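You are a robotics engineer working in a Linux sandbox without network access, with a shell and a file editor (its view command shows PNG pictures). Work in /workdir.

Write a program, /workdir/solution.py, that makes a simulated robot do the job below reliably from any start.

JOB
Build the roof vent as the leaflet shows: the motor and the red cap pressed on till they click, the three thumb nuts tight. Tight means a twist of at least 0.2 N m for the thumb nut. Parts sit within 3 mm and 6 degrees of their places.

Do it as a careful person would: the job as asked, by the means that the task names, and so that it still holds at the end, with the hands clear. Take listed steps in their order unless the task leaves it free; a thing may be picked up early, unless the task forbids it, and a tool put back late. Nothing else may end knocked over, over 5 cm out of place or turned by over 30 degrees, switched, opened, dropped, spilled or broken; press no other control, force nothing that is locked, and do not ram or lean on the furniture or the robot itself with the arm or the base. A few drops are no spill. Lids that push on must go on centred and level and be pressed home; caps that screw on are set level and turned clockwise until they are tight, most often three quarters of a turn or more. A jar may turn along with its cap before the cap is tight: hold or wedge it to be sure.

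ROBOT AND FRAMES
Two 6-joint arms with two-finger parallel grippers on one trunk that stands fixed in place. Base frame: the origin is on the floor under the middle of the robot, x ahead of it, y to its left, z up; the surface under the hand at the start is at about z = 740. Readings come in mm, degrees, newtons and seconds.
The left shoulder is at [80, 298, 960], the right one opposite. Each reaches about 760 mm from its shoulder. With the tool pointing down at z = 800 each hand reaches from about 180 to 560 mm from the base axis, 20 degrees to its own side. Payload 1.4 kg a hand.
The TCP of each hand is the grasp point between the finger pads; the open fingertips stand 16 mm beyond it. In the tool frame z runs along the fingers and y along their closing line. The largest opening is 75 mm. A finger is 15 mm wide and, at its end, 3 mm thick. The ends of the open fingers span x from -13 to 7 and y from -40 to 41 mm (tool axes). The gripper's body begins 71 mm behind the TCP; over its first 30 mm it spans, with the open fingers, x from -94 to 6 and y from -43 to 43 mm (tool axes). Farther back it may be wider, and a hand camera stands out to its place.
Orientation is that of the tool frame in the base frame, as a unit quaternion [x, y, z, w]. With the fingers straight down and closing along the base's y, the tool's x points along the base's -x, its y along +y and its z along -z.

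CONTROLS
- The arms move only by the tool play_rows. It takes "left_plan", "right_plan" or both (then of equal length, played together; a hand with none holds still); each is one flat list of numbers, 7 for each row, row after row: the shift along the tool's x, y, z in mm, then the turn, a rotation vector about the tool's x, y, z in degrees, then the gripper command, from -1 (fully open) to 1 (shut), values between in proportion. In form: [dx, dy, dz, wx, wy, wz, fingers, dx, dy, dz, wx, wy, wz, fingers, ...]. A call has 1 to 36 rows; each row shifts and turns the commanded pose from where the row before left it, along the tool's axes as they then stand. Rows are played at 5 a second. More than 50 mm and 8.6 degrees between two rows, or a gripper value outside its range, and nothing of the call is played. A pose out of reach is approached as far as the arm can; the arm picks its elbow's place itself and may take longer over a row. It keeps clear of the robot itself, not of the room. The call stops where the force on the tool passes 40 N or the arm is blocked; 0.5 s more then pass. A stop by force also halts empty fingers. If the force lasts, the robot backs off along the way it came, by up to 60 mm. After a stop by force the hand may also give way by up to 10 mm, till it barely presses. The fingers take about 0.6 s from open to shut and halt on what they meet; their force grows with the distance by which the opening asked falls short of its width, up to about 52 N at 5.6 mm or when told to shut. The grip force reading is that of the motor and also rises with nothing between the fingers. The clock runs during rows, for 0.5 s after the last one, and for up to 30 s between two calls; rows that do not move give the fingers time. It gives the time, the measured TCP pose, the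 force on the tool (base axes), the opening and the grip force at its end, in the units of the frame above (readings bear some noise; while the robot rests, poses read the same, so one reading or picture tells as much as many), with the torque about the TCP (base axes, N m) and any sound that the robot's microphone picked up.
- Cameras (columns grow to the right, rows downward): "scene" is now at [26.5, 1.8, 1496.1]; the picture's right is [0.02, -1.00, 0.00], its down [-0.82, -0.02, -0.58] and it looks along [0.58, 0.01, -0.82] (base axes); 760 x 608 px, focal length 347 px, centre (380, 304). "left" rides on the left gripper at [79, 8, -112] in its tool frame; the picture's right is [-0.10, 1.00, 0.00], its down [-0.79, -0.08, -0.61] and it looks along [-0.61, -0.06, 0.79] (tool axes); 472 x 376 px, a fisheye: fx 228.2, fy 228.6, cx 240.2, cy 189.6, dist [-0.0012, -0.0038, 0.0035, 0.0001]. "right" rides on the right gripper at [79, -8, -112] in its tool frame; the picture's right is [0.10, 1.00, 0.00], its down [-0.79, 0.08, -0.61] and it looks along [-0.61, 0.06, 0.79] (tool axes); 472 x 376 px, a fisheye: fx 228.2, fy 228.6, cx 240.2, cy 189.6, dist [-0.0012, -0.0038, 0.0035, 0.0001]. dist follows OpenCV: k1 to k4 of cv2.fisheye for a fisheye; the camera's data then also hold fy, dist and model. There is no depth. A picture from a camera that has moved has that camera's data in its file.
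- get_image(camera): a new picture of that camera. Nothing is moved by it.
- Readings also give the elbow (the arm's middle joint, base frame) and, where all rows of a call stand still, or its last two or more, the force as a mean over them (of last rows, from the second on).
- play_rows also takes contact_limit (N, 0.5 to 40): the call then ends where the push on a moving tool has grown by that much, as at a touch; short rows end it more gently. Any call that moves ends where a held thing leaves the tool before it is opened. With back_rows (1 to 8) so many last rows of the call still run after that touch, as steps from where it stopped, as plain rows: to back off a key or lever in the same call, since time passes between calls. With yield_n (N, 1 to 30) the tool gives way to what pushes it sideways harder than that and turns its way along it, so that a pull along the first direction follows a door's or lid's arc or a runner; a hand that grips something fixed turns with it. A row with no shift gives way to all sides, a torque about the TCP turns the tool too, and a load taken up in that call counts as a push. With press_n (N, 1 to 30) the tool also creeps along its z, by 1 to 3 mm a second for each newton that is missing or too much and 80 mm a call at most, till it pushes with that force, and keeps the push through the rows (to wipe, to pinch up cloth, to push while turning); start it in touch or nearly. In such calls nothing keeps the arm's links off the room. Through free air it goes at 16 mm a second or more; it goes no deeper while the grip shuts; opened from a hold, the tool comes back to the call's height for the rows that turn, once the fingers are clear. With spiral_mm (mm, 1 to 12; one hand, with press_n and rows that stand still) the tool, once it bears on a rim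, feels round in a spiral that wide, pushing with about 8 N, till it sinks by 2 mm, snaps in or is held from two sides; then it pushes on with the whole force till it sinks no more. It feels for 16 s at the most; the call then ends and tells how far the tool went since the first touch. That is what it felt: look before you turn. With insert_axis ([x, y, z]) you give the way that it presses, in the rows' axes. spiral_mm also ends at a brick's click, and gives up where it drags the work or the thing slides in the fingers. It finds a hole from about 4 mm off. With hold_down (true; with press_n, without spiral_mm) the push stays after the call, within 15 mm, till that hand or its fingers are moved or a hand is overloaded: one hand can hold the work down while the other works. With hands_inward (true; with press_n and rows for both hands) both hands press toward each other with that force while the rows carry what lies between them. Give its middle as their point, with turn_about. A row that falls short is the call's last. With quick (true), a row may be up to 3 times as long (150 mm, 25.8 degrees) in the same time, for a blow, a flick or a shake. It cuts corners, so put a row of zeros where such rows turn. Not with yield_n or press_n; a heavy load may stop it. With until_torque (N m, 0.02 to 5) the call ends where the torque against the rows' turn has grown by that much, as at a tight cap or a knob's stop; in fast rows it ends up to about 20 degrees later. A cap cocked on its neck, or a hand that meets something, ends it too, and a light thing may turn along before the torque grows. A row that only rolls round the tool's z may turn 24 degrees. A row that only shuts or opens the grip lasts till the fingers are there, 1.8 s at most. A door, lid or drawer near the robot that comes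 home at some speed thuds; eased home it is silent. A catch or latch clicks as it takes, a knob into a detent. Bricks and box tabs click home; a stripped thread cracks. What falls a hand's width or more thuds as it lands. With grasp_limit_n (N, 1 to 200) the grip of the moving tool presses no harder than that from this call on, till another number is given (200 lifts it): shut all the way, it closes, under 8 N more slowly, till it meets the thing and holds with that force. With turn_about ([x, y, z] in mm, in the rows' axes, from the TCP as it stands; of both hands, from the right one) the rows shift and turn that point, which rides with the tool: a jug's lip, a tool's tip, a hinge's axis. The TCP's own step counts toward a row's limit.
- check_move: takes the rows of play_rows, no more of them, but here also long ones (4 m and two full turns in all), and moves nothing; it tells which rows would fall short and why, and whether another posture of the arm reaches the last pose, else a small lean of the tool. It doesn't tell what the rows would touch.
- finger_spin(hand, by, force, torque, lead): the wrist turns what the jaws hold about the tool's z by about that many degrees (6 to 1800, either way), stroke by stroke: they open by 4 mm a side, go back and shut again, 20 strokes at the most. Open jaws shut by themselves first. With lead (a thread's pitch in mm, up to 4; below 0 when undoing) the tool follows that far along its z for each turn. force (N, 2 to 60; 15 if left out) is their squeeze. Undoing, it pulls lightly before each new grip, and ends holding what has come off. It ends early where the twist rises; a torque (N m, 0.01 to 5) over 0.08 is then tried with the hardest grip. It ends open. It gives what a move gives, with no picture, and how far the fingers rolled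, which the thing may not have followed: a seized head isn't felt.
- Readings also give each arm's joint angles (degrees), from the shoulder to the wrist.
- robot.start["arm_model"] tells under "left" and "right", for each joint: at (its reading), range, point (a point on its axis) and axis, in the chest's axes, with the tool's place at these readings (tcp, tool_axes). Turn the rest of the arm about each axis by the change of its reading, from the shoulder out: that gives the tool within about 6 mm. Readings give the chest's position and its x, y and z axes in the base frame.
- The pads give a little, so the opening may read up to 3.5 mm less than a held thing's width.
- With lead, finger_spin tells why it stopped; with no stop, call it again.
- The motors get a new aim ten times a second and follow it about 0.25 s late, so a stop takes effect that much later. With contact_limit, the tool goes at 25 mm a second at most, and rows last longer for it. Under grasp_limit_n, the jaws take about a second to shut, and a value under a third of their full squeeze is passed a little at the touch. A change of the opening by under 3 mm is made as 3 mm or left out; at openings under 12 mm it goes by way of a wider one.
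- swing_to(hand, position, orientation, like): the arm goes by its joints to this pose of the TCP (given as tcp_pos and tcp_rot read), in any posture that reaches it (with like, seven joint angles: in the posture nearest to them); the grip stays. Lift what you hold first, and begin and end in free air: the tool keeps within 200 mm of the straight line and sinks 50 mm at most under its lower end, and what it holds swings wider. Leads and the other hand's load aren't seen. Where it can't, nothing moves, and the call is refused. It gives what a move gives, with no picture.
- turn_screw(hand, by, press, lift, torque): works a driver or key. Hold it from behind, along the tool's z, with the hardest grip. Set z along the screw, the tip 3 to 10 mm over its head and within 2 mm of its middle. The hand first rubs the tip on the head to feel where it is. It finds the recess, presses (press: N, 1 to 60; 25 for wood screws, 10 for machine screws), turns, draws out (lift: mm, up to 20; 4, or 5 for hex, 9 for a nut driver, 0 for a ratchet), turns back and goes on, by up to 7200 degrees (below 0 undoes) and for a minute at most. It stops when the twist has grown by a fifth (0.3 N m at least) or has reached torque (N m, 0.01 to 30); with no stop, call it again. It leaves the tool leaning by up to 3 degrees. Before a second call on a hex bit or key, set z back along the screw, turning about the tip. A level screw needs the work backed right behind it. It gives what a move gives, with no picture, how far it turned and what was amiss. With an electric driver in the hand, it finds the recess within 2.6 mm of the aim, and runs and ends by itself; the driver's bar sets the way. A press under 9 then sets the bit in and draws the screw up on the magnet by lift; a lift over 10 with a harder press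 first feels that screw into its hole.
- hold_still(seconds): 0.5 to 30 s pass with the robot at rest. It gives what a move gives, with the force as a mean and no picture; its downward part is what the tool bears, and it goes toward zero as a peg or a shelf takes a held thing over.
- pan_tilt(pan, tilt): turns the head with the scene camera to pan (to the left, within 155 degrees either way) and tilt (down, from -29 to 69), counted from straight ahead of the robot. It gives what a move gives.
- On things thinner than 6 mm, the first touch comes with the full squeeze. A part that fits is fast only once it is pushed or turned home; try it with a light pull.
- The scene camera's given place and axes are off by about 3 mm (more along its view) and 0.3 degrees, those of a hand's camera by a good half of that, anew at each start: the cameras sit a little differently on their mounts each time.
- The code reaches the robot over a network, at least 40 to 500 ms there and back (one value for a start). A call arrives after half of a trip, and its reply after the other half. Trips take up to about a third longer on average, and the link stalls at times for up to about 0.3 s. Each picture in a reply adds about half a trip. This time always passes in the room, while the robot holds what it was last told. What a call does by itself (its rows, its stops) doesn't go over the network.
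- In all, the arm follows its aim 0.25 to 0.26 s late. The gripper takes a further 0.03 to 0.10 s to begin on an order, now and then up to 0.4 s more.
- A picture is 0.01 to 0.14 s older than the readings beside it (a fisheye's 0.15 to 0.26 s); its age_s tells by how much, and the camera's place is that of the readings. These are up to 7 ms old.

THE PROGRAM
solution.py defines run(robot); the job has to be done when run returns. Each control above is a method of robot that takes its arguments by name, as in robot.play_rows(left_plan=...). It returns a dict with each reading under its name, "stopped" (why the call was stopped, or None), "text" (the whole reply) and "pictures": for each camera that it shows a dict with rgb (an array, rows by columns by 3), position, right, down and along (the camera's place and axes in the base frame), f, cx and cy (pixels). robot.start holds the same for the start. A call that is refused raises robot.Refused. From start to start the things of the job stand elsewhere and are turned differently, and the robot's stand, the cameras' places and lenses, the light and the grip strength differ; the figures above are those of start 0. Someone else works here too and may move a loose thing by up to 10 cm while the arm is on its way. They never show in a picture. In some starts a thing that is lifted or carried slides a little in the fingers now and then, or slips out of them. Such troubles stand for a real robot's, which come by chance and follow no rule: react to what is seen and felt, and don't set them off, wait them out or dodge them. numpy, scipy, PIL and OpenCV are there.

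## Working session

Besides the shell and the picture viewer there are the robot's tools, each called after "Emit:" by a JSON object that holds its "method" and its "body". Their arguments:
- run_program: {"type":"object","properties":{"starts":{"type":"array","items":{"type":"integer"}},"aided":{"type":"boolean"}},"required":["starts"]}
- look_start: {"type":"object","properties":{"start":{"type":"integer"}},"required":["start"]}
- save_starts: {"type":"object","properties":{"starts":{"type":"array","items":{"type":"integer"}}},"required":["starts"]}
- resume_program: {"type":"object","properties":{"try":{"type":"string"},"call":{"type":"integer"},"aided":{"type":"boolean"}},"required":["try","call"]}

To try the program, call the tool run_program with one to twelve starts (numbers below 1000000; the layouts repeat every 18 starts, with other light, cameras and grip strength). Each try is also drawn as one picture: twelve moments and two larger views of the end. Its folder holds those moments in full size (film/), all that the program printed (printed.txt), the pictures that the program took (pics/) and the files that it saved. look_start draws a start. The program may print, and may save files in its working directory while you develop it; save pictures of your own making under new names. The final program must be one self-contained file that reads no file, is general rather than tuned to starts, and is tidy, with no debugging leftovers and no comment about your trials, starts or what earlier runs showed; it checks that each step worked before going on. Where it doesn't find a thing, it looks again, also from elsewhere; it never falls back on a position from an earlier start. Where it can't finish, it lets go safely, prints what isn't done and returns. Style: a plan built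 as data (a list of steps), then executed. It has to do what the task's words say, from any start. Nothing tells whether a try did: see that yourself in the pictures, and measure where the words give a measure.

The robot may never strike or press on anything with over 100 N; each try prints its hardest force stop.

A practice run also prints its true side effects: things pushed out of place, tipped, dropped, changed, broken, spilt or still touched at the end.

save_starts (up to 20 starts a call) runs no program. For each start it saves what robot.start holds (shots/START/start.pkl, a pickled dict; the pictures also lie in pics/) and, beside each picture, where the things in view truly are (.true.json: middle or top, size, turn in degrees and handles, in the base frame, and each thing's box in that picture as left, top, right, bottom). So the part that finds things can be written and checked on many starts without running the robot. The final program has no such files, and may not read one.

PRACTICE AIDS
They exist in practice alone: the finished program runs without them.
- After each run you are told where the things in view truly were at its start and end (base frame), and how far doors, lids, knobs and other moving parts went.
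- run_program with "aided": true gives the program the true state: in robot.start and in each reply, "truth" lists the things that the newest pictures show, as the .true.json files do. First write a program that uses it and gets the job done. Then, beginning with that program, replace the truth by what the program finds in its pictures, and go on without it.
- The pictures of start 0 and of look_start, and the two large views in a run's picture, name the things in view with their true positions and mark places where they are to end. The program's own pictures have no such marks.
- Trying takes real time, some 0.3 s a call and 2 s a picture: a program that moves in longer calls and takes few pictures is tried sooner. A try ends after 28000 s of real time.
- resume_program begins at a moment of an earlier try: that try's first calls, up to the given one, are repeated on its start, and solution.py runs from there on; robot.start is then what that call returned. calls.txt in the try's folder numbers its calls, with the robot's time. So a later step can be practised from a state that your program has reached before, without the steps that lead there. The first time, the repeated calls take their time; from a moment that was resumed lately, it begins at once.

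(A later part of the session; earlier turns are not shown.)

View /workdir/runs/002_start0/film.png

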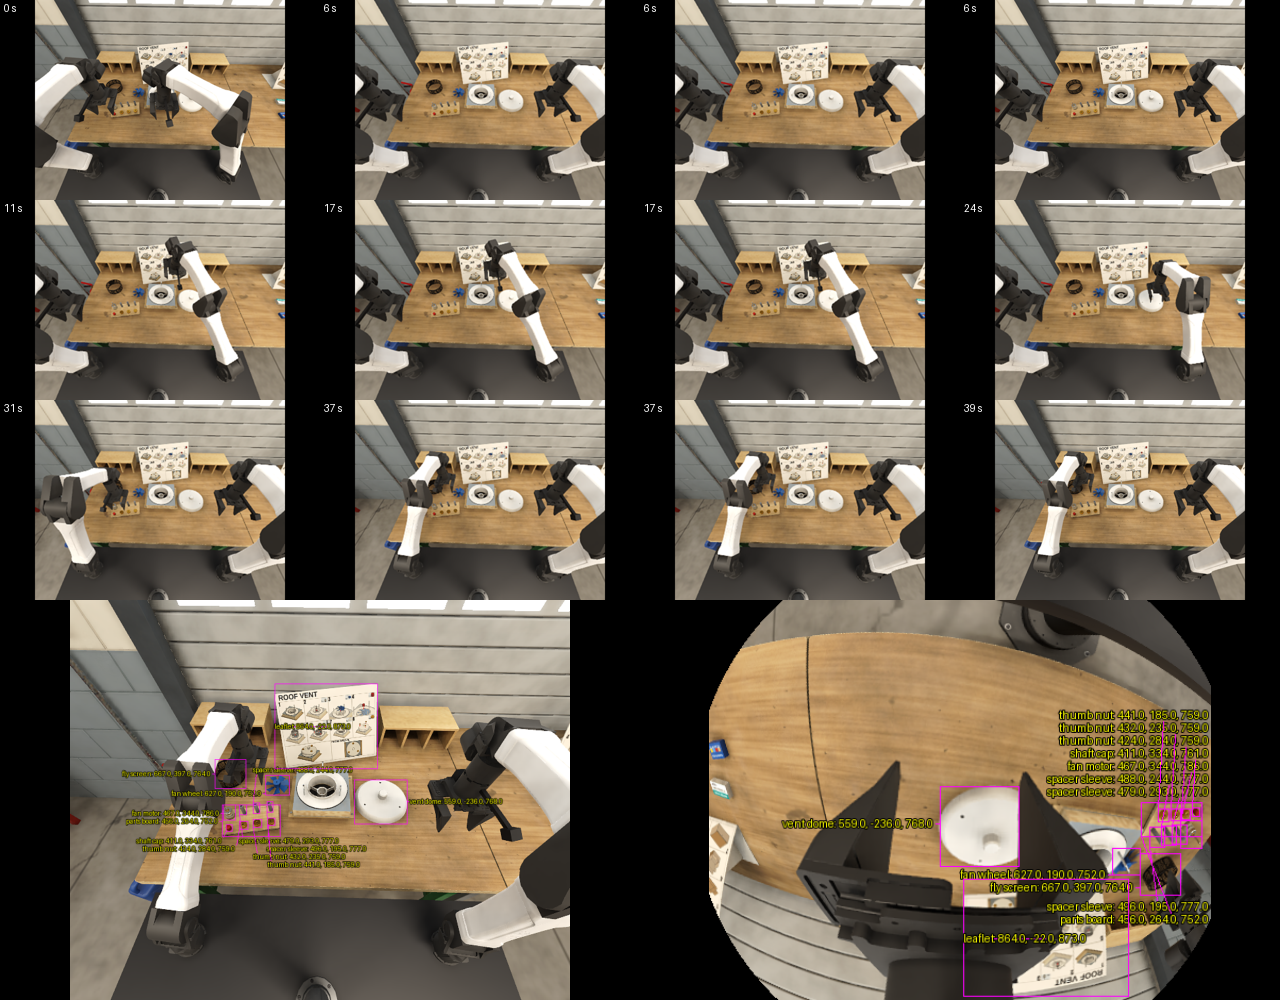

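```bash
cd /workdir; python3 -c "
import cv2,numpy as np
d='runs/002_start0/pics/'
a=cv2.imread(d+'004_scene.png')[110:380,200:530]
cv2.imwrite('v/a.png',cv2.resize(a,None,fx=4,fy=4,interpolation=cv2.INTER_CUBIC))
ims=[cv2.imread(d+n+'.png')[::-1,::-1] for n in ['006_right','009_right','026_right','030_left','032_left','036_left']]
cv2.imwrite('v/b.png',np.vstack([np.hstack(ims[:3]),np.hstack(ims[3:])]))
"
```

```text
(no output)
```

View /workdir/v/a.png

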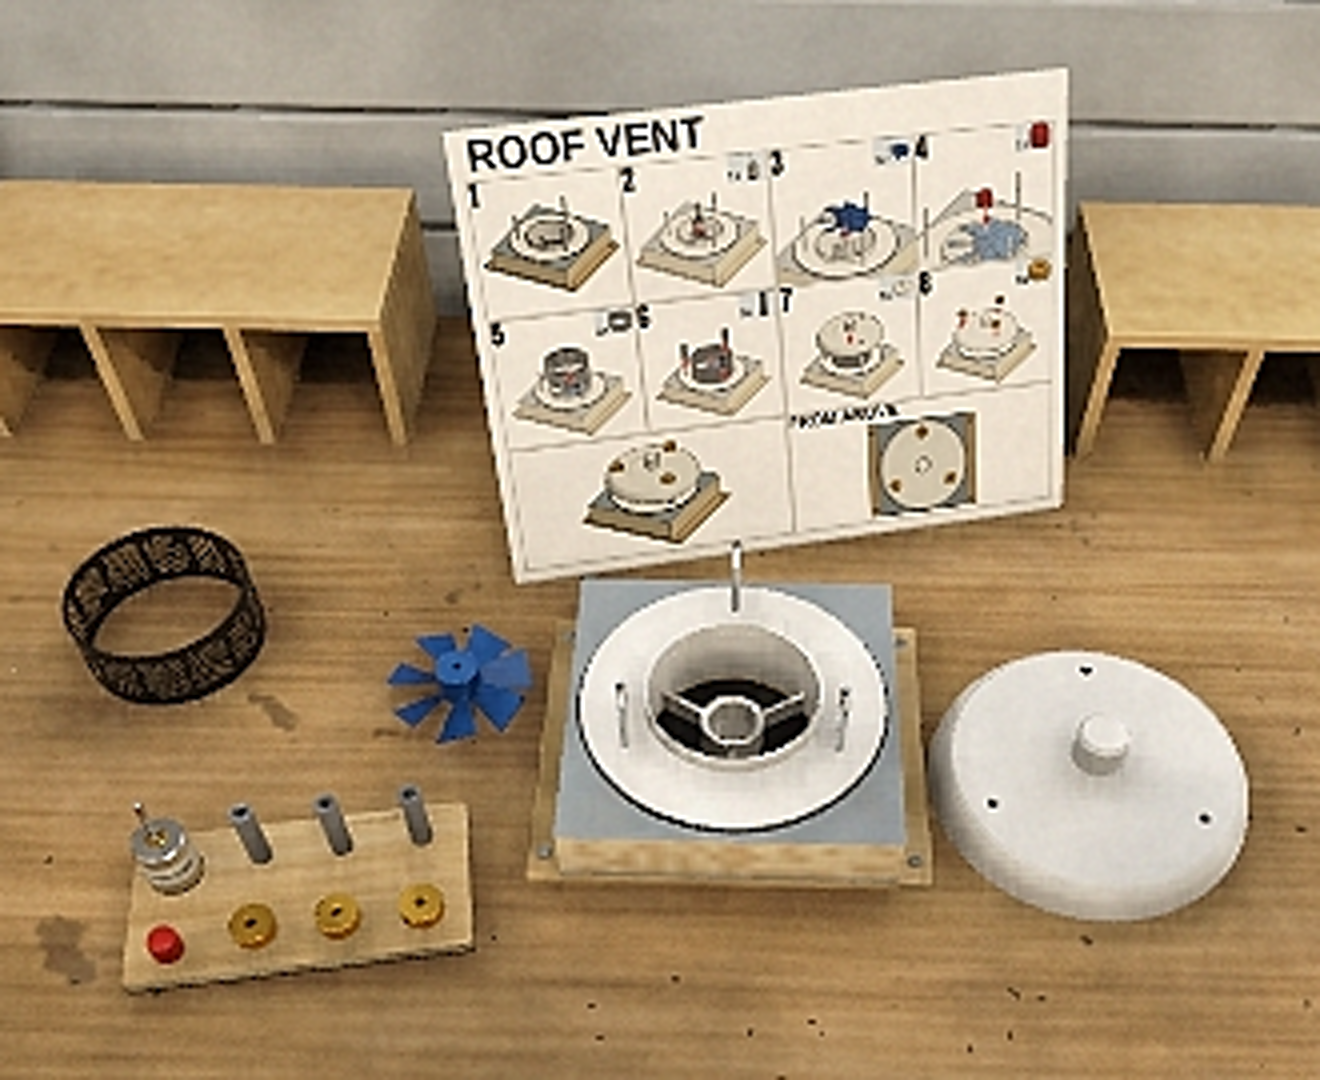

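View /workdir/v/b.png

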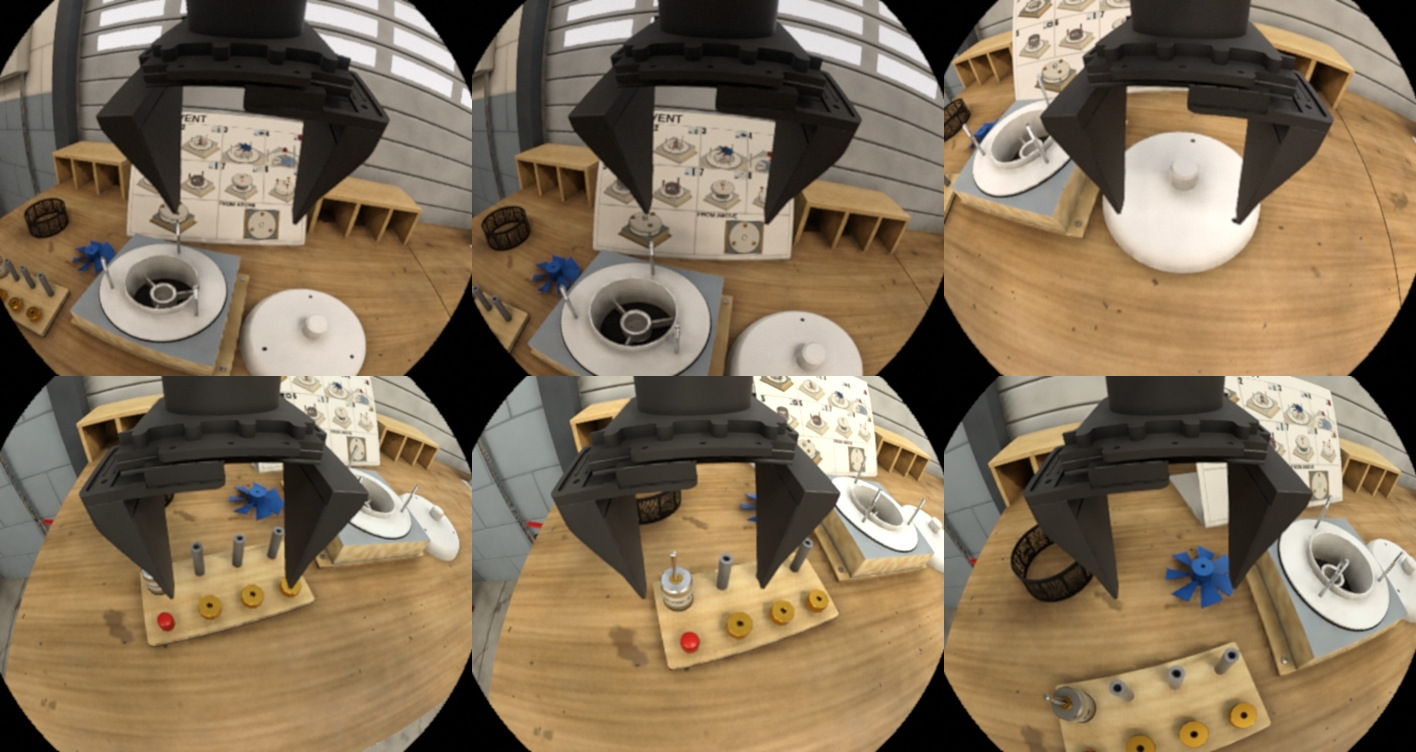

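```bash
cd /workdir; mkdir -p dev; cat > dev/kin0.py <<'E'
import numpy as np, pickle
from scipy.spatial.transform import Rotation as Rot
np.set_printoptions(precision=2,suppress=True,linewidth=160)
def fk(m,q):
    R=np.eye(3);t=np.zeros(3)
    pts=[];ax=[]
    for i in range(7):
        if i==2: continue
        a=np.array(m['axis'][i]);a=a/np.linalg.norm(a);p=np.array(m['point'][i])
        pts.append(R@p+t);ax.append(R@a)
        Ri=Rot.from_rotvec(a*np.radians(q[i]-m['at'][i])).as_matrix()
        t=t+R@(p-Ri@p);R=R@Ri
    return R@np.array(m['tcp'])+t,R@np.array(m['tool_axes']).T,np.array(pts),np.array(ax)
if __name__=='__main__':
  for s in (0,1,13):
    d=pickle.load(open(f'shots/{s}/start.pkl','rb'))
    print(d['chest position'],d['chest axes'],d['head pan, tilt'],d['pictures']['scene']['f'],d['pictures']['left']['f'],d['pictures']['left']['cx'],d['pictures']['left']['cy'],d['pictures']['left']['dist'])
    for h in ('left','right'):
        p,R,pts,ax=fk(d['arm_model'][h],[0,0,0,90,0,90,0])
        print(h,p,R.ravel());print(pts.ravel());print(ax.ravel())
        T=Rot.from_quat(d[h+'_tcp_rot']).as_matrix();c=d['pictures'][h]
        print(' cam',T.T@(c['position']-d[h+'_tcp_pos']),(T.T@np.array([c['right'],c['down'],c['along']]).T).T.ravel().round(3))
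  d=pickle.load(open(f'shots/0/start.pkl','rb'))
  for q in ([4.8, 27.2, 0.0, 94.2, 60.3, 89.5, 3.8],[6.9, 64.0, 0.0, 29.0, 84.7, 90.0, 5.6]): print(fk(d['arm_model']['left'],q)[0]+d['chest position'])
  for q in ([26.8, 29.8, 0.0, 62.3, 60.0, 101.5, 22.1],[8.4, 45.7, 0.0, 64.9, 70.6, 91.2, 9.8]): print(fk(d['arm_model']['right'],q)[0]+d['chest position'])
E
python3 dev/kin0.py
```

```text
[0.2, -0.0, 960.1] [[1.0, 0.0, 0.0], [0.0, 1.0, 0.0], [0.0, 0.0, 1.0]] [1.4, 54.6] 346.8 228.2 240.2 189.6 [-0. -0.  0.  0.]
left [565.26 299.96 280.05] [-0.  0.  1.  0.  1. -0. -1. -0. -0.]
[ 60.   300.   -40.9   79.99 299.98   0.    79.99 299.96 264.01 324.95 299.95 323.96 398.89 299.98 363.55 434.27 299.97 323.96]
[ 0.  0. -1. -0.  1.  0. -0.  1.  0. -0.  1.  0. -0. -0.  1. -1.  0.  0.]
 cam [  78.68    7.1  -112.96] [-0.1   0.99 -0.   -0.79 -0.08 -0.61 -0.61 -0.06  0.79]
right [ 565.35 -299.97  279.86] [ 0. -0.  1. -0.  1.  0. -1. -0.  0.]
[  60.   -300.    -40.9    80.05 -299.98   -0.     80.05 -299.94  263.94  325.08 -299.93  323.94  398.99 -299.94  363.44  434.3  -299.99  323.93]
[ 0.  0.  1. -0.  1.  0. -0.  1.  0. -0.  1. -0.  0. -0. -1.  1.  0.  0.]
 cam [  78.75   -8.4  -112.8 ] [ 0.1   0.99 -0.   -0.79  0.07 -0.61 -0.61  0.06  0.79]
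[0.1, 0.0, 960.0] [[1.0, 0.0004, 0.0], [-0.0004, 1.0, 0.0], [0.0, 0.0, 1.0]] [-13.1, 57.4] 283.2 228.2 240.2 189.6 [-0. -0.  0.  0.]
left [565.3  299.92 280.01] [-0.  0.  1.  0.  1. -0. -1.  0.  0.]
[ 60.   300.   -40.9   80.01 300.     0.    80.01 300.   263.96 324.96 300.01 324.02 398.95 300.01 363.56 434.27 299.94 324.02]
[ 0.  0. -1.  0.  1.  0.  0.  1.  0.  0.  1. -0.  0. -0.  1. -1.  0. -0.]
 cam [  78.9     7.17 -112.89] [-0.1   0.99 -0.   -0.79 -0.08 -0.61 -0.61 -0.06  0.79]
right [ 565.35 -300.06  279.95] [-0.  0.  1.  0.  1. -0. -1.  0. -0.]
[  60.   -300.    -40.9    79.95 -299.96    0.     80.   -299.94  264.04  325.01 -300.05  324.01  399.03 -300.03  363.48  434.31 -300.05  323.99]
[ 0.  0.  1.  0.  1.  0.  0.  1.  0.  0.  1.  0. -0.  0. -1.  1. -0. -0.]
 cam [  79.39   -8.62 -112.76] [ 0.1   0.99 -0.   -0.79  0.08 -0.61 -0.61  0.06  0.79]
[0.0, 0.0, 960.0] [[1.0, 0.0, 0.0], [0.0, 1.0, 0.0], [0.0, 0.0, 1.0]] [-2.1, 51.3] 388.0 228.2 240.2 189.6 [-0. -0.  0.  0.]
left [565.34 299.99 280.08] [ 0.  0.  1. -0.  1. -0. -1. -0.  0.]
[ 60.   300.   -40.9   80.02 299.94   0.    80.03 299.98 264.   324.96 299.99 324.05 398.95 300.01 363.64 434.28 299.95 324.07]
[ 0.  0. -1.  0.  1.  0.  0.  1.  0.  0.  1.  0. -0. -0.  1. -1.  0. -0.]
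 cam [  78.11    7.57 -113.12] [-0.1   0.99  0.   -0.79 -0.08 -0.61 -0.61 -0.06  0.79]
right [ 565.37 -300.02  280.09] [ 0. -0.  1. -0.  1.  0. -1. -0.  0.]
[  60.   -300.    -40.9    80.   -299.97   -0.     79.95 -299.95  263.99  324.99 -299.98  324.07  399.06 -300.02  363.53  434.3  -299.96  324.02]
[ 0.  0.  1. -0.  1.  0. -0.  1.  0. -0.  1. -0.  0. -0. -1.  1.  0.  0.]
 cam [  78.31   -8.43 -112.98] [ 0.1   0.99  0.   -0.79  0.08 -0.61 -0.61  0.06  0.79]
[388.74 267.99 879.58]
[527.3  239.12 881.01]
[ 491.43 -101.09 1008.7 ]
[ 466.16 -235.97  874.96]
```

Emit:
{"method": "look_start", "body": {"start": 13}}

```text
t: 0.0
left_tcp_pos: [271.3, 292.6, 1006.1]
left_tcp_rot: [0.006, 1.0, 0.009, 0.011]
left_contact_force: [0.0, 0.9, 0.3]
left_torque: [0.03, 0.04, 0.03]
left_finger_gap: 75.1
left_grip_force: 0.1
left_joint angles: [2.4, -4.5, 0.0, 102.7, 80.6, 91.0, 1.7]
left_elbow: [59.0, 300.1, 1223.1]
right_tcp_pos: [399.2, -297.1, 883.1]
right_tcp_rot: [-0.012, 1.0, 0.003, 0.009]
right_contact_force: [0.0, -0.1, 1.1]
right_torque: [0.0, 0.0, 0.01]
right_finger_gap: 75.1
right_grip_force: 0.0
right_joint angles: [0.5, 26.4, 0.0, 94.0, 58.6, 89.7, -0.9]
right_elbow: [197.8, -298.9, 1195.9]
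chest position: [0.0, 0.0, 960.0]
chest axes: [[1.0, 0.0, 0.0], [0.0, 1.0, 0.0], [0.0, 0.0, 1.0]]
head pan, tilt: [-2.1, 51.3]
pictures: runs/003_start13/pics/000_scene.png, runs/003_start13/pics/000_right.png, runs/003_start13/pics/000_left.png
```

```bash
cd /workdir; cat > dev/kin.py <<'E'
import numpy as np
from scipy.spatial.transform import Rotation as Rot
np.set_printoptions(precision=2,suppress=True,linewidth=170)
def rotv(w):
    """Rotation matrix of a rotation vector in degrees."""
    w=np.radians(np.asarray(w,float)); a=np.sqrt(w@w)
    if a<1e-12: return np.eye(3)
    x,y,z=w/a; K=np.array([[0,-z,y],[z,0,-x],[-y,x,0]])
    return np.eye(3)+np.sin(a)*K+(1-np.cos(a))*K@K
def logr(R): return Rot.from_matrix(R).as_rotvec(degrees=True)
def Rz(a): return rotv([0,0,a])
def Ry(a): return rotv([0,a,0])
DOWN=np.diag([-1.,1,-1])
def tool(az,lean): return Rz(az)@Ry(-lean)@DOWN
LO=np.array([-148,-88,2,-88,2,-118.]);HI=np.array([173,118,175,88,178,118.])
Q0=np.array([0,0,90,0,90,0.])
class Kin:
    def __init__(s,h):
        g=1 if h=='left' else -1
        y=300*g
        s.P=np.array([[60,y,919.1],[80,y,960],[80,y,1224],[325,y,1284],[399,y,1323.6],[434.3,y,1284]])
        s.A=np.array([[0,0,-g],[0,1,0],[0,1,0],[0,1,0],[0,0,g],[-g,0,0]],float)
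        s.T=np.array([565.3,y,1240]);s.R=np.array([[0,0,1],[0,1,0],[-1,0,0.]]);s.g=g
    def fk(s,q,full=False):
        R=np.eye(3);t=np.zeros(3);pts=[];ax=[]
        for a,p,d in zip(s.A,s.P,np.asarray(q)-Q0):
            pts.append(R@p+t);ax.append(R@a)
            Ri=rotv(a*d);t=t+R@(p-Ri@p);R=R@Ri
        p=R@s.T+t;R=R@s.R
        if not full: return p,R
        pts=np.array(pts);ax=np.array(ax)
        J=np.vstack([np.cross(ax,p-pts).T*np.pi/180,ax.T])
        return p,R,J,pts
    def ik(s,p,R):
        """Closed form, elbow up; None when out of reach."""
        z=R[:,2];w=p-44*R[:,0]-166.3*z
        d=w-s.P[0];az=np.arctan2(d[1],d[0])
        M=Rz(-np.degrees(az))@R
        zz=M[:,2]
        yaw=np.arcsin(np.clip(zz[1],-1,1));pit=np.arctan2(-zz[2],zz[0])
        N=(Ry(np.degrees(pit))@Rz(np.degrees(yaw))).T@M@s.R.T
        roll=np.degrees(np.arctan2(N[2,1],N[1,1]))
        r=np.hypot(d[0],d[1])-20-74*np.cos(pit);hh=w[2]-960+74*np.sin(pit)
        a,b=264,np.hypot(245,60);c=(r*r+hh*hh-a*a-b*b)/(2*a*b)
        if abs(c)>1: return None
        e=np.arccos(c)
        q2=np.degrees(np.arctan2(r,hh)-np.arctan2(b*np.sin(e),a+b*np.cos(e)))
        q3=np.degrees(e+np.arctan2(60,245))
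        return np.array([-s.g*np.degrees(az),q2,q3,np.degrees(pit)-q2-(q3-90),90+s.g*np.degrees(yaw),-s.g*roll])
E
cat > dev/reach.py <<'E'
import sys;sys.path.insert(0,'dev')
from kin import *
for h in ('left','right'):
    K=Kin(h);q=np.array([20,30,70,50,100,30.]);print(K.ik(*K.fk(q)))
K=Kin('left')
def ok(p,az,l,m=5,e=28):
    q=K.ik(np.array(p,float),tool(az,l))
    return q is not None and (q>LO+m).all() and (q<HI-m).all() and q[2]>e
for p in ([560,0,830],[640,0,870],[700,0,870],[520,-70,870],[627,190,760],[728,182,760],[740,354,780]):
    print(p,'az of shoulder line',np.degrees(np.arctan2(p[1]-300,p[0]-60)).round(),'dist',np.hypot(p[1]-300,p[0]-60).round())
    for l in (-60,-45,-30,-15,0,15,25,35,45,55,65):
        print('%4d'%l,''.join('#' if ok(p,az,l) else ('|' if az%90==0 else '.') for az in range(-180,181,5)))
E
python3 dev/reach.py
```

```text
[ 20.  30.  70.  50. 100.  30.]
[ 20.  30.  70.  50. 100.  30.]
[560, 0, 830] az of shoulder line -31.0 dist 583.0
 -60 |......#..........|.................|................#|.................|
 -45 |.....##..........|.................|................#|.................|
 -30 |.....#...........|.................|.................#.................|
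 -15 |.................|.................|.................|.................|
   0 |.................|.................|.................|.................|
  15 |.................|.................|.................|.................|
  25 |.................|.................|.................|.................|
  35 |.................|.#####################.............|.................|
  45 |.................#########################...........|.................|
  55 |................###########################..........|.................|
  65 |...............############################..........|.................|
[640, 0, 870] az of shoulder line -27.0 dist 653.0
 -60 |.................|.................|.................|.................|
 -45 |.................|.................|.................|.................|
 -30 |.................|.................|.................|.................|
 -15 |.................|.................|.................|.................|
   0 |.................|.................|.................|.................|
  15 |.................|.................|.................|.................|
  25 |.................|.................|.................|.................|
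  35 |.................|.................|.................|.................|
  45 |.................|.........######..|.................|.................|
  55 |.................|....################...............|.................|
  65 |.................|..####################.............|.................|
[700, 0, 870] az of shoulder line -25.0 dist 707.0
 -60 |.................|.................|.................|.................|
 -45 |.................|.................|.................|.................|
 -30 |.................|.................|.................|.................|
 -15 |.................|.................|.................|.................|
   0 |.................|.................|.................|.................|
  15 |.................|.................|.................|.................|
  25 |.................|.................|.................|.................|
  35 |.................|.................|.................|.................|
  45 |.................|.................|.................|.................|
  55 |.................|.................|.................|.................|
  65 |.................|.......###########.................|.................|
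[520, -70, 870] az of shoulder line -39.0 dist 590.0
 -60 |....#............|.................|..............#..|.................|
 -45 |....#............|.................|...............#.|.................|
 -30 |.................|.................|.................|.................|
 -15 |.................|.................|.................|.................|
   0 |.................|.................|.................|.................|
  15 |.................|.................|.................|.................|
  25 |.................|.................|.................|.................|
  35 |.................|..################.................|.................|
  45 |.................######################..............|.................|
  55 |...............#########################.............|.................|
  65 |..............###########################............|.................|
[627, 190, 760] az of shoulder line -11.0 dist 578.0
 -60 |..........#......|.................|.................|..#..............|
 -45 |.........##......|.................|.................|..##.............|
 -30 |.........##......|.................|.................|..##.............|
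 -15 |.................|.................|.................|.................|
   0 |.................|.................|.................|.................|
  15 |.................|.................|.................|.................|
  25 |.................|.......################............|.................|
  35 |.................|...########################........|.................|
  45 |.................|..###########################......|.................|
  55 |.................|.############################......|.................|
  65 |.................|.############################......|.................|
[728, 182, 760] az of shoulder line -10.0 dist 678.0
 -60 |.................|.................|.................|.................|
 -45 |.................|.................|.................|.................|
 -30 |.................|.................|.................|.................|
 -15 |.................|.................|.................|.................|
   0 |.................|.................|.................|.................|
  15 |.................|.................|.................|.................|
  25 |.................|.................|.................|.................|
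  35 |.................|.................|.................|.................|
  45 |.................|.................|.................|.................|
  55 |.................|.........#############.............|.................|
  65 |.................|.......#################...........|.................|
[740, 354, 780] az of shoulder line 5.0 dist 682.0
 -60 |.................|.................|.................|.................|
 -45 |.................|.................|.................|.................|
 -30 |.................|.................|.................|.................|
 -15 |.................|.................|.................|.................|
   0 |.................|.................|.................|.................|
  15 |.................|.................|.................|.................|
  25 |.................|.................|.................|.................|
  35 |.................|.................|.................|.................|
  45 |.................|.................|.................|.................|
  55 |.................|............############...........|.................|
  65 |.................|..........#################........|.................|
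```

View /workdir/runs/003_start13/pics/000_scene.png

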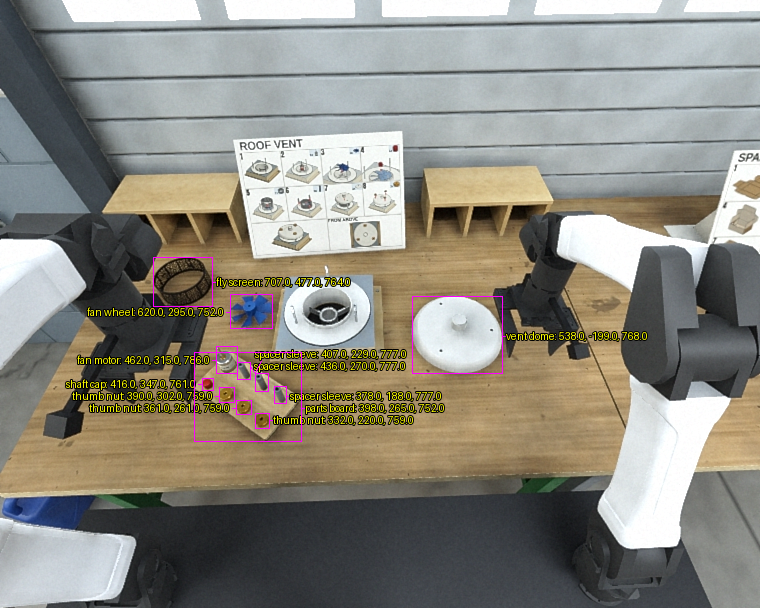

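```bash
cd /workdir; cat > dev/base0.py <<'E'
import pickle
class Log:
    def __init__(s,robot): s.r=robot;s.start=robot.start;s.Refused=robot.Refused;s.log=[('start',{},robot.start)];s.n=0
    def __getattr__(s,name):
        def f(**k):
            r=getattr(s.r,name)(**k);s.log.append((name,k,r));return r
        return f
    def note(s,*a): s.log.append(('note',a,None))
    def save(s): pickle.dump(s.log,open('log.pkl','wb'))
class Arm:
    def __init__(s,rb,h):
        s.rb=rb;s.h=h;s.K=Kin(h);s.read(rb.start);s.cp,s.cR=s.p.copy(),s.R.copy();s.g=-1
    def read(s,r):
        h=s.h;s.r=r;s.p=np.array(r[h+'_tcp_pos']);s.R=Rot.from_quat(r[h+'_tcp_rot']).as_matrix();s.q=np.delete(r[h+'_joint angles'],2)
    def rows(s,poses,g):
        rows=[]
        for p,R in poses:
            rows+=list(s.cR.T@(p-s.cp))+list(logr(s.cR.T@R))+[g];s.cp,s.cR=np.array(p,float),R
        return [float(x) for x in rows]
    def play(s,poses,g=None,**k):
        if g is not None: s.g=g
        for i in range(0,len(poses),36):
            r=s.rb.play_rows(**{s.h+'_plan':s.rows(poses[i:i+36],s.g)},**k);s.read(r)
            s.rb.note('cmd',s.h,s.cp,s.cR)
            if r['stopped']: print('stopped',r['stopped'])
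        return r
    def jgo(s,p,R,g=None):
        q0=s.K.ik(s.cp,s.cR);q1=s.K.ik(np.array(p,float),R)
        if q1 is None or (q1<LO).any() or (q1>HI).any() or q1[2]<20: print('unreachable',p,q1);return None
        return s.qgo(q1,g)
    def qgo(s,q1,g=None):
        q0=s.K.ik(s.cp,s.cR);n=1
        while True:
            P=[s.K.fk(q0+(q1-q0)*i/n) for i in range(n+1)]
            if all(np.linalg.norm(a[0]-b[0])<35 and np.linalg.norm(logr(a[1].T@b[1]))<7.5 for a,b in zip(P,P[1:])): break
            n+=1
        r=s.play(P[1:]+[P[-1]]*2,g)
        return r
    def pic(s): return s.rb.get_image(camera=s.h)
E
cat > dev/e1.py <<'E'
def run(robot):
    rb=Log(robot);L,R=Arm(rb,'left'),Arm(rb,'right')
    R.jgo([260,-400,1000],tool(-10,0));L.jgo([230,470,1000],tool(30,0))
    rb.pan_tilt(pan=5,tilt=52)
    rb.get_image(camera='scene')
    R.jgo([450,-130,960],tool(35,20));R.pic()
    R.jgo([520,-60,950],tool(35,35));R.pic()
    R.jgo([470,-260,880],tool(0,10));R.pic()
    R.jgo([260,-400,1000],tool(-10,0))
    L.jgo([450,130,960],tool(-30,20));L.pic()
    L.jgo([520,60,950],tool(-30,35));L.pic()
    L.jgo([420,270,900],tool(0,0));L.pic()
    L.jgo([560,290,900],tool(0,25));L.pic()
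    rb.save()
E
cat dev/kin.py dev/base0.py dev/e1.py > solution.py
```

```text
(no output)
```

Emit:
{"method": "run_program", "body": {"starts": [0,1,2,3,4,5,6,7,8], "aided": true}}

```text
start 0: the program ran to its end; ended at 34 s after 19 calls; force stops 0; side effects: none; picture: runs/004_start0/film.png
truly, at the start (base frame, mm): fan wheel middle [627.0, 190.0, 752.0], turned -73.0 degrees; fly screen middle [667.0, 397.0, 764.0], turned -61.0 degrees; vent dome middle [559.0, -236.0, 768.0], turned -93.0 degrees; spacer sleeve middle [479.0, 293.0, 777.0], turned -80.0 degrees; spacer sleeve middle [488.0, 244.0, 777.0], turned -80.0 degrees; spacer sleeve middle [496.0, 195.0, 777.0], turned -80.0 degrees; fan motor middle [467.0, 344.0, 786.0], turned -80.0 degrees; shaft cap middle [411.0, 334.0, 761.0], turned -80.0 degrees; thumb nut middle [424.0, 284.0, 759.0], turned -80.0 degrees; thumb nut middle [432.0, 235.0, 759.0], turned -80.0 degrees; thumb nut middle [441.0, 185.0, 759.0], turned -80.0 degrees; parts board middle [456.0, 264.0, 752.0], turned -80.0 degrees
truly, at the end (base frame, mm): fan wheel middle [627.0, 190.0, 752.0], turned -73.0 degrees; fly screen middle [667.0, 397.0, 764.0], turned -61.0 degrees; vent dome middle [559.0, -236.0, 768.0], turned -93.0 degrees; spacer sleeve middle [479.0, 293.0, 777.0], turned -80.0 degrees; spacer sleeve middle [488.0, 244.0, 777.0], turned -80.0 degrees; spacer sleeve middle [496.0, 195.0, 777.0], turned -80.0 degrees; fan motor middle [467.0, 344.0, 786.0], turned -80.0 degrees; shaft cap middle [411.0, 334.0, 761.0], turned -80.0 degrees; thumb nut middle [424.0, 284.0, 759.0], turned -80.0 degrees; thumb nut middle [432.0, 235.0, 759.0], turned -80.0 degrees; thumb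 nut middle [441.0, 185.0, 759.0], turned -80.0 degrees; parts board middle [456.0, 264.0, 752.0], turned -80.0 degrees; leaflet middle [864.0, -22.0, 873.0], turned -77.0 degrees

start 1: the program ran to its end; ended at 30 s after 19 calls; force stops 0; side effects: none; picture: runs/004_start1/film.png
truly, at the start (base frame, mm): fan wheel middle [665.0, 218.0, 752.0], turned -97.0 degrees; fly screen middle [686.0, 395.0, 764.0], turned -65.0 degrees; vent dome middle [583.0, -308.0, 768.0], turned -98.0 degrees; spacer sleeve middle [525.0, 264.0, 777.0], turned -93.0 degrees; spacer sleeve middle [523.0, 214.0, 777.0], turned -93.0 degrees; spacer sleeve middle [520.0, 164.0, 777.0], turned -93.0 degrees; fan motor middle [524.0, 316.0, 786.0], turned -93.0 degrees; shaft cap middle [468.0, 319.0, 761.0], turned -93.0 degrees; thumb nut middle [469.0, 267.0, 759.0], turned -93.0 degrees; thumb nut middle [467.0, 217.0, 759.0], turned -93.0 degrees; thumb nut middle [464.0, 167.0, 759.0], turned -93.0 degrees
truly, at the end (base frame, mm): fan wheel middle [665.0, 218.0, 752.0], turned -97.0 degrees; fly screen middle [686.0, 395.0, 764.0], turned -65.0 degrees; vent dome middle [583.0, -308.0, 768.0], turned -98.0 degrees; spacer sleeve middle [525.0, 264.0, 777.0], turned -93.0 degrees; spacer sleeve middle [523.0, 214.0, 777.0], turned -93.0 degrees; spacer sleeve middle [520.0, 164.0, 777.0], turned -93.0 degrees; fan motor middle [524.0, 316.0, 786.0], turned -93.0 degrees; shaft cap middle [468.0, 319.0, 761.0], turned -93.0 degrees; thumb nut middle [469.0, 267.0, 759.0], turned -93.0 degrees; thumb nut middle [467.0, 217.0, 759.0], turned -93.0 degrees; thumb nut middle [464.0, 167.0, 759.0], turned -93.0 degrees; parts board middle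 [496.0, 240.0, 752.0], turned -93.0 degrees; leaflet middle [879.0, 29.0, 873.0], turned -79.0 degrees

start 2: the program ran to its end; ended at 33 s after 19 calls; force stops 0; side effects: none; picture: runs/004_start2/film.png
truly, at the start (base frame, mm): fan wheel middle [639.0, 223.0, 752.0], turned -90.0 degrees; fly screen middle [631.0, 372.0, 764.0], turned -77.0 degrees; vent dome middle [504.0, -244.0, 768.0], turned -72.0 degrees; spacer sleeve middle [509.0, 304.0, 777.0], turned -92.0 degrees; spacer sleeve middle [507.0, 254.0, 777.0], turned -92.0 degrees; spacer sleeve middle [506.0, 204.0, 777.0], turned -92.0 degrees; fan motor middle [507.0, 356.0, 786.0], turned -92.0 degrees; shaft cap middle [451.0, 358.0, 761.0], turned -92.0 degrees; thumb nut middle [453.0, 306.0, 759.0], turned -92.0 degrees; thumb nut middle [452.0, 256.0, 759.0], turned -92.0 degrees; thumb nut middle [450.0, 206.0, 759.0], turned -92.0 degrees; parts board middle [480.0, 280.0, 752.0], turned -92.0 degrees
truly, at the end (base frame, mm): fan wheel middle [639.0, 223.0, 752.0], turned -90.0 degrees; fly screen middle [631.0, 372.0, 764.0], turned -77.0 degrees; vent dome middle [504.0, -244.0, 768.0], turned -72.0 degrees; spacer sleeve middle [509.0, 304.0, 777.0], turned -92.0 degrees; spacer sleeve middle [507.0, 254.0, 777.0], turned -92.0 degrees; spacer sleeve middle [506.0, 204.0, 777.0], turned -92.0 degrees; fan motor middle [507.0, 356.0, 786.0], turned -92.0 degrees; shaft cap middle [451.0, 358.0, 761.0], turned -92.0 degrees; thumb nut middle [453.0, 306.0, 759.0], turned -92.0 degrees; thumb nut middle [452.0, 256.0, 759.0], turned -92.0 degrees; thumb nut middle [450.0, 206.0, 759.0], turned -92.0 degrees; parts board middle [480.0, 280.0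, 752.0], turned -92.0 degrees; leaflet middle [831.0, -33.0, 873.0], turned -90.0 degrees

start 3: the program ran to its end; ended at 30 s after 19 calls; force stops 0; side effects: none; picture: runs/004_start3/film.png
truly, at the start (base frame, mm): fan wheel middle [667.0, 208.0, 752.0], turned -80.0 degrees; fly screen middle [611.0, 362.0, 764.0], turned -78.0 degrees; vent dome middle [561.0, -284.0, 768.0], turned -88.0 degrees; spacer sleeve middle [494.0, 260.0, 777.0], turned -89.0 degrees; spacer sleeve middle [495.0, 210.0, 777.0], turned -89.0 degrees; spacer sleeve middle [495.0, 160.0, 777.0], turned -89.0 degrees; fan motor middle [489.0, 312.0, 786.0], turned -89.0 degrees; shaft cap middle [434.0, 311.0, 761.0], turned -89.0 degrees; thumb nut middle [438.0, 259.0, 759.0], turned -89.0 degrees; thumb nut middle [439.0, 209.0, 759.0], turned -89.0 degrees; thumb nut middle [439.0, 159.0, 759.0], turned -89.0 degrees; parts board middle [466.0, 235.0, 752.0], turned -89.0 degrees
truly, at the end (base frame, mm): fan wheel middle [667.0, 208.0, 752.0], turned -80.0 degrees; fly screen middle [611.0, 362.0, 764.0], turned -78.0 degrees; vent dome middle [561.0, -284.0, 768.0], turned -88.0 degrees; spacer sleeve middle [494.0, 260.0, 777.0], turned -89.0 degrees; spacer sleeve middle [495.0, 210.0, 777.0], turned -89.0 degrees; spacer sleeve middle [495.0, 160.0, 777.0], turned -89.0 degrees; fan motor middle [489.0, 312.0, 786.0], turned -89.0 degrees; shaft cap middle [434.0, 311.0, 761.0], turned -89.0 degrees; thumb nut middle [438.0, 259.0, 759.0], turned -89.0 degrees; thumb nut middle [439.0, 209.0, 759.0], turned -89.0 degrees; thumb nut middle [439.0, 159.0, 759.0], turned -89.0 degrees; parts board middle [466.0, 235.0, 752.0], turned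 -89.0 degrees; leaflet middle [856.0, 14.0, 873.0], turned -93.0 degrees

start 4: the program ran to its end; ended at 34 s after 19 calls; force stops 0; side effects: none; picture: runs/004_start4/film.png
truly, at the start (base frame, mm): fan wheel middle [561.0, 177.0, 752.0], turned -113.0 degrees; fly screen middle [577.0, 393.0, 764.0], turned -60.0 degrees; vent dome middle [548.0, -307.0, 768.0], turned -63.0 degrees; spacer sleeve middle [441.0, 290.0, 777.0], turned -91.0 degrees; spacer sleeve middle [440.0, 240.0, 777.0], turned -91.0 degrees; spacer sleeve middle [439.0, 190.0, 777.0], turned -91.0 degrees; fan motor middle [438.0, 343.0, 786.0], turned -91.0 degrees; shaft cap middle [382.0, 344.0, 761.0], turned -91.0 degrees; thumb nut middle [385.0, 292.0, 759.0], turned -91.0 degrees; thumb nut middle [384.0, 242.0, 759.0], turned -91.0 degrees; thumb nut middle [383.0, 192.0, 759.0], turned -91.0 degrees; parts board middle [413.0, 266.0, 752.0], turned -91.0 degrees
truly, at the end (base frame, mm): fan wheel middle [561.0, 177.0, 752.0], turned -113.0 degrees; fly screen middle [577.0, 393.0, 764.0], turned -60.0 degrees; vent dome middle [548.0, -307.0, 768.0], turned -63.0 degrees; spacer sleeve middle [441.0, 290.0, 777.0], turned -91.0 degrees; spacer sleeve middle [440.0, 240.0, 777.0], turned -91.0 degrees; spacer sleeve middle [439.0, 190.0, 777.0], turned -91.0 degrees; fan motor middle [438.0, 343.0, 786.0], turned -91.0 degrees; shaft cap middle [382.0, 344.0, 761.0], turned -91.0 degrees; thumb nut middle [385.0, 292.0, 759.0], turned -91.0 degrees; thumb nut middle [384.0, 242.0, 759.0], turned -91.0 degrees; thumb nut middle [383.0, 192.0, 759.0], turned -91.0 degrees; parts board middle [413.0, 266.0, 752.0], turned -91.0 degrees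; leaflet middle [850.0, -38.0, 873.0], turned -86.0 degrees

start 5: the program ran to its end; ended at 30 s after 19 calls; force stops 0; side effects: none; picture: runs/004_start5/film.png
truly, at the start (base frame, mm): fan wheel middle [701.0, 193.0, 752.0], turned -115.0 degrees; fly screen middle [713.0, 383.0, 764.0], turned -51.0 degrees; vent dome middle [513.0, -255.0, 768.0], turned -111.0 degrees; spacer sleeve middle [438.0, 264.0, 777.0], turned -61.0 degrees; spacer sleeve middle [463.0, 221.0, 777.0], turned -61.0 degrees; spacer sleeve middle [487.0, 177.0, 777.0], turned -61.0 degrees; fan motor middle [409.0, 308.0, 786.0], turned -61.0 degrees; shaft cap middle [361.0, 280.0, 761.0], turned -61.0 degrees; thumb nut middle [389.0, 237.0, 759.0], turned -61.0 degrees; thumb nut middle [414.0, 193.0, 759.0], turned -61.0 degrees; thumb nut middle [438.0, 150.0, 759.0], turned -61.0 degrees; parts board middle [426.0, 229.0, 752.0], turned -61.0 degrees
truly, at the end (base frame, mm): fan wheel middle [701.0, 193.0, 752.0], turned -115.0 degrees; fly screen middle [713.0, 383.0, 764.0], turned -51.0 degrees; vent dome middle [513.0, -255.0, 768.0], turned -111.0 degrees; spacer sleeve middle [438.0, 264.0, 777.0], turned -61.0 degrees; spacer sleeve middle [463.0, 221.0, 777.0], turned -61.0 degrees; spacer sleeve middle [487.0, 177.0, 777.0], turned -61.0 degrees; fan motor middle [409.0, 308.0, 786.0], turned -61.0 degrees; shaft cap middle [361.0, 280.0, 761.0], turned -61.0 degrees; thumb nut middle [389.0, 237.0, 759.0], turned -61.0 degrees; thumb nut middle [414.0, 193.0, 759.0], turned -61.0 degrees; thumb nut middle [438.0, 150.0, 759.0], turned -61.0 degrees; parts board middle [426.0, 229.0, 752.0], turned -61.0 degrees

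start 6: the program ran to its end; ended at 30 s after 19 calls; force stops 0; side effects: none; picture: runs/004_start6/film.png
truly, at the start (base frame, mm): fan wheel middle [659.0, 207.0, 752.0], turned -86.0 degrees; fly screen middle [685.0, 367.0, 764.0], turned -58.0 degrees; vent dome middle [514.0, -282.0, 768.0], turned -113.0 degrees; spacer sleeve middle [538.0, 280.0, 777.0], turned -92.0 degrees; spacer sleeve middle [536.0, 230.0, 777.0], turned -92.0 degrees; spacer sleeve middle [534.0, 180.0, 777.0], turned -92.0 degrees; fan motor middle [536.0, 332.0, 786.0], turned -92.0 degrees; shaft cap middle [480.0, 334.0, 761.0], turned -92.0 degrees; thumb nut middle [482.0, 282.0, 759.0], turned -92.0 degrees; thumb nut middle [480.0, 232.0, 759.0], turned -92.0 degrees; thumb nut middle [478.0, 182.0, 759.0], turned -92.0 degrees
truly, at the end (base frame, mm): fan wheel middle [659.0, 207.0, 752.0], turned -86.0 degrees; fly screen middle [685.0, 367.0, 764.0], turned -58.0 degrees; vent dome middle [514.0, -282.0, 768.0], turned -113.0 degrees; spacer sleeve middle [538.0, 280.0, 777.0], turned -92.0 degrees; spacer sleeve middle [536.0, 230.0, 777.0], turned -92.0 degrees; spacer sleeve middle [534.0, 180.0, 777.0], turned -92.0 degrees; fan motor middle [536.0, 332.0, 786.0], turned -92.0 degrees; shaft cap middle [480.0, 334.0, 761.0], turned -92.0 degrees; thumb nut middle [482.0, 282.0, 759.0], turned -92.0 degrees; thumb nut middle [480.0, 232.0, 759.0], turned -92.0 degrees; thumb nut middle [478.0, 182.0, 759.0], turned -92.0 degrees; parts board middle [509.0, 256.0, 752.0], turned -92.0 degrees; leaflet middle [833.0, 26.0, 873.0], turned -89.0 degrees

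start 7: the program ran to its end; ended at 34 s after 19 calls; force stops 0; side effects: none; picture: runs/004_start7/film.png
truly, at the start (base frame, mm): fan wheel middle [621.0, 217.0, 752.0], turned -107.0 degrees; fly screen middle [705.0, 368.0, 764.0], turned -102.0 degrees; vent dome middle [506.0, -245.0, 768.0], turned -79.0 degrees; spacer sleeve middle [444.0, 258.0, 777.0], turned -116.0 degrees; spacer sleeve middle [423.0, 213.0, 777.0], turned -116.0 degrees; spacer sleeve middle [401.0, 167.0, 777.0], turned -116.0 degrees; fan motor middle [463.0, 306.0, 786.0], turned -116.0 degrees; shaft cap middle [413.0, 330.0, 761.0], turned -116.0 degrees; thumb nut middle [394.0, 282.0, 759.0], turned -116.0 degrees; thumb nut middle [372.0, 237.0, 759.0], turned -116.0 degrees; thumb nut middle [350.0, 192.0, 759.0], turned -116.0 degrees; parts board middle [408.0, 247.0, 752.0], turned -116.0 degrees
truly, at the end (base frame, mm): fan wheel middle [621.0, 217.0, 752.0], turned -107.0 degrees; fly screen middle [705.0, 368.0, 764.0], turned -102.0 degrees; vent dome middle [506.0, -245.0, 768.0], turned -79.0 degrees; spacer sleeve middle [444.0, 258.0, 777.0], turned -116.0 degrees; spacer sleeve middle [423.0, 213.0, 777.0], turned -116.0 degrees; spacer sleeve middle [401.0, 167.0, 777.0], turned -116.0 degrees; fan motor middle [463.0, 306.0, 786.0], turned -116.0 degrees; shaft cap middle [413.0, 330.0, 761.0], turned -116.0 degrees; thumb nut middle [394.0, 282.0, 759.0], turned -116.0 degrees; thumb nut middle [372.0, 237.0, 759.0], turned -116.0 degrees; thumb nut middle [350.0, 192.0, 759.0], turned -116.0 degrees; parts board middle [408.0, 247.0, 752.0], turned -116.0 degrees

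start 8: the program ran to its end; ended at 28 s after 19 calls; force stops 0; side effects: none; picture: runs/004_start8/film.png
truly, at the start (base frame, mm): fan wheel middle [668.0, 184.0, 752.0], turned -87.0 degrees; fly screen middle [702.0, 356.0, 764.0], turned -77.0 degrees; vent dome middle [533.0, -286.0, 768.0], turned -109.0 degrees; spacer sleeve middle [536.0, 294.0, 777.0], turned -99.0 degrees; spacer sleeve middle [529.0, 244.0, 777.0], turned -99.0 degrees; spacer sleeve middle [521.0, 195.0, 777.0], turned -99.0 degrees; fan motor middle [540.0, 346.0, 786.0], turned -99.0 degrees; shaft cap middle [485.0, 354.0, 761.0], turned -99.0 degrees; thumb nut middle [481.0, 302.0, 759.0], turned -99.0 degrees; thumb nut middle [473.0, 253.0, 759.0], turned -99.0 degrees; thumb nut middle [466.0, 204.0, 759.0], turned -99.0 degrees
truly, at the end (base frame, mm): fan wheel middle [668.0, 184.0, 752.0], turned -87.0 degrees; fly screen middle [702.0, 356.0, 764.0], turned -77.0 degrees; vent dome middle [533.0, -286.0, 768.0], turned -109.0 degrees; spacer sleeve middle [536.0, 294.0, 777.0], turned -99.0 degrees; spacer sleeve middle [529.0, 244.0, 777.0], turned -99.0 degrees; spacer sleeve middle [521.0, 195.0, 777.0], turned -99.0 degrees; fan motor middle [540.0, 346.0, 786.0], turned -99.0 degrees; shaft cap middle [485.0, 354.0, 761.0], turned -99.0 degrees; thumb nut middle [481.0, 302.0, 759.0], turned -99.0 degrees; thumb nut middle [473.0, 253.0, 759.0], turned -99.0 degrees; thumb nut middle [466.0, 204.0, 759.0], turned -99.0 degrees; parts board middle [505.0, 273.0, 752.0], turned -99.0 degrees; leaflet middle [877.0, 26.0, 873.0], turned -98.0 degrees
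```

```bash
ls /workdir/runs
```

```text
002_start0
003_start13
004_start0
004_start1
004_start2
004_start3
004_start4
004_start5
004_start6
004_start7
004_start8
```

```bash
cd /workdir; cat > dev/util.py <<'E'
import pickle,cv2,numpy as np,glob,sys
def load(run): return pickle.load(open(f'/workdir/runs/{run}/log.pkl','rb'))
def pics(log,cam=None):
    out=[];last=log[0][2]
    for n,k,r in log[1:]:
        if r is None: continue
        if 'left_tcp_pos' in r: last=r
        if n=='get_image' and (cam is None or k['camera']==cam):
            p=dict(r['pictures'][k['camera']]);p['cam']=k['camera'];p['read']=last;p['truth']=r.get('truth');out.append(p)
    return out
def save(n,im): cv2.imwrite(f'/workdir/v/{n}.png',np.ascontiguousarray(im[...,::-1]))
def grid(ims,c):
    h=max(i.shape[0] for i in ims);w=max(i.shape[1] for i in ims)
    G=np.zeros((h*((len(ims)+c-1)//c),w*c,3),np.uint8)
    for i,m in enumerate(ims): G[i//c*h:i//c*h+m.shape[0],i%c*w:i%c*w+m.shape[1]]=m
    return G
def up(im,f): return cv2.resize(np.ascontiguousarray(im),None,fx=f,fy=f,interpolation=cv2.INTER_CUBIC)
E
python3 -c "
import sys;sys.path.insert(0,'dev')
from util import *
P=pics(load('004_start0'))
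print([p['cam'] for p in P]); print(load('004_start0')[5][2].keys())
save('a',grid([p['rgb'][::-1,::-1] for p in P[1:]],4))
save('b',grid([up(P[2]['rgb'][::-1,::-1][130:376,60:400],2.3),up(P[5]['rgb'][::-1,::-1][130:376,80:420],2.3)],2))
"; cat runs/004_start*/printed.txt
```

```text
['scene', 'right', 'right', 'right', 'left', 'left', 'left', 'left']
dict_keys(['stopped', 'text', 't', 'left_tcp_pos', 'left_tcp_rot', 'left_contact_force', 'left_torque', 'left_finger_gap', 'left_grip_force', 'left_joint angles', 'left_elbow', 'right_tcp_pos', 'right_tcp_rot', 'right_contact_force', 'right_torque', 'right_finger_gap', 'right_grip_force', 'right_joint angles', 'right_elbow', 'chest position', 'chest axes', 'head pan, tilt', 'truth', 'pictures'])
```

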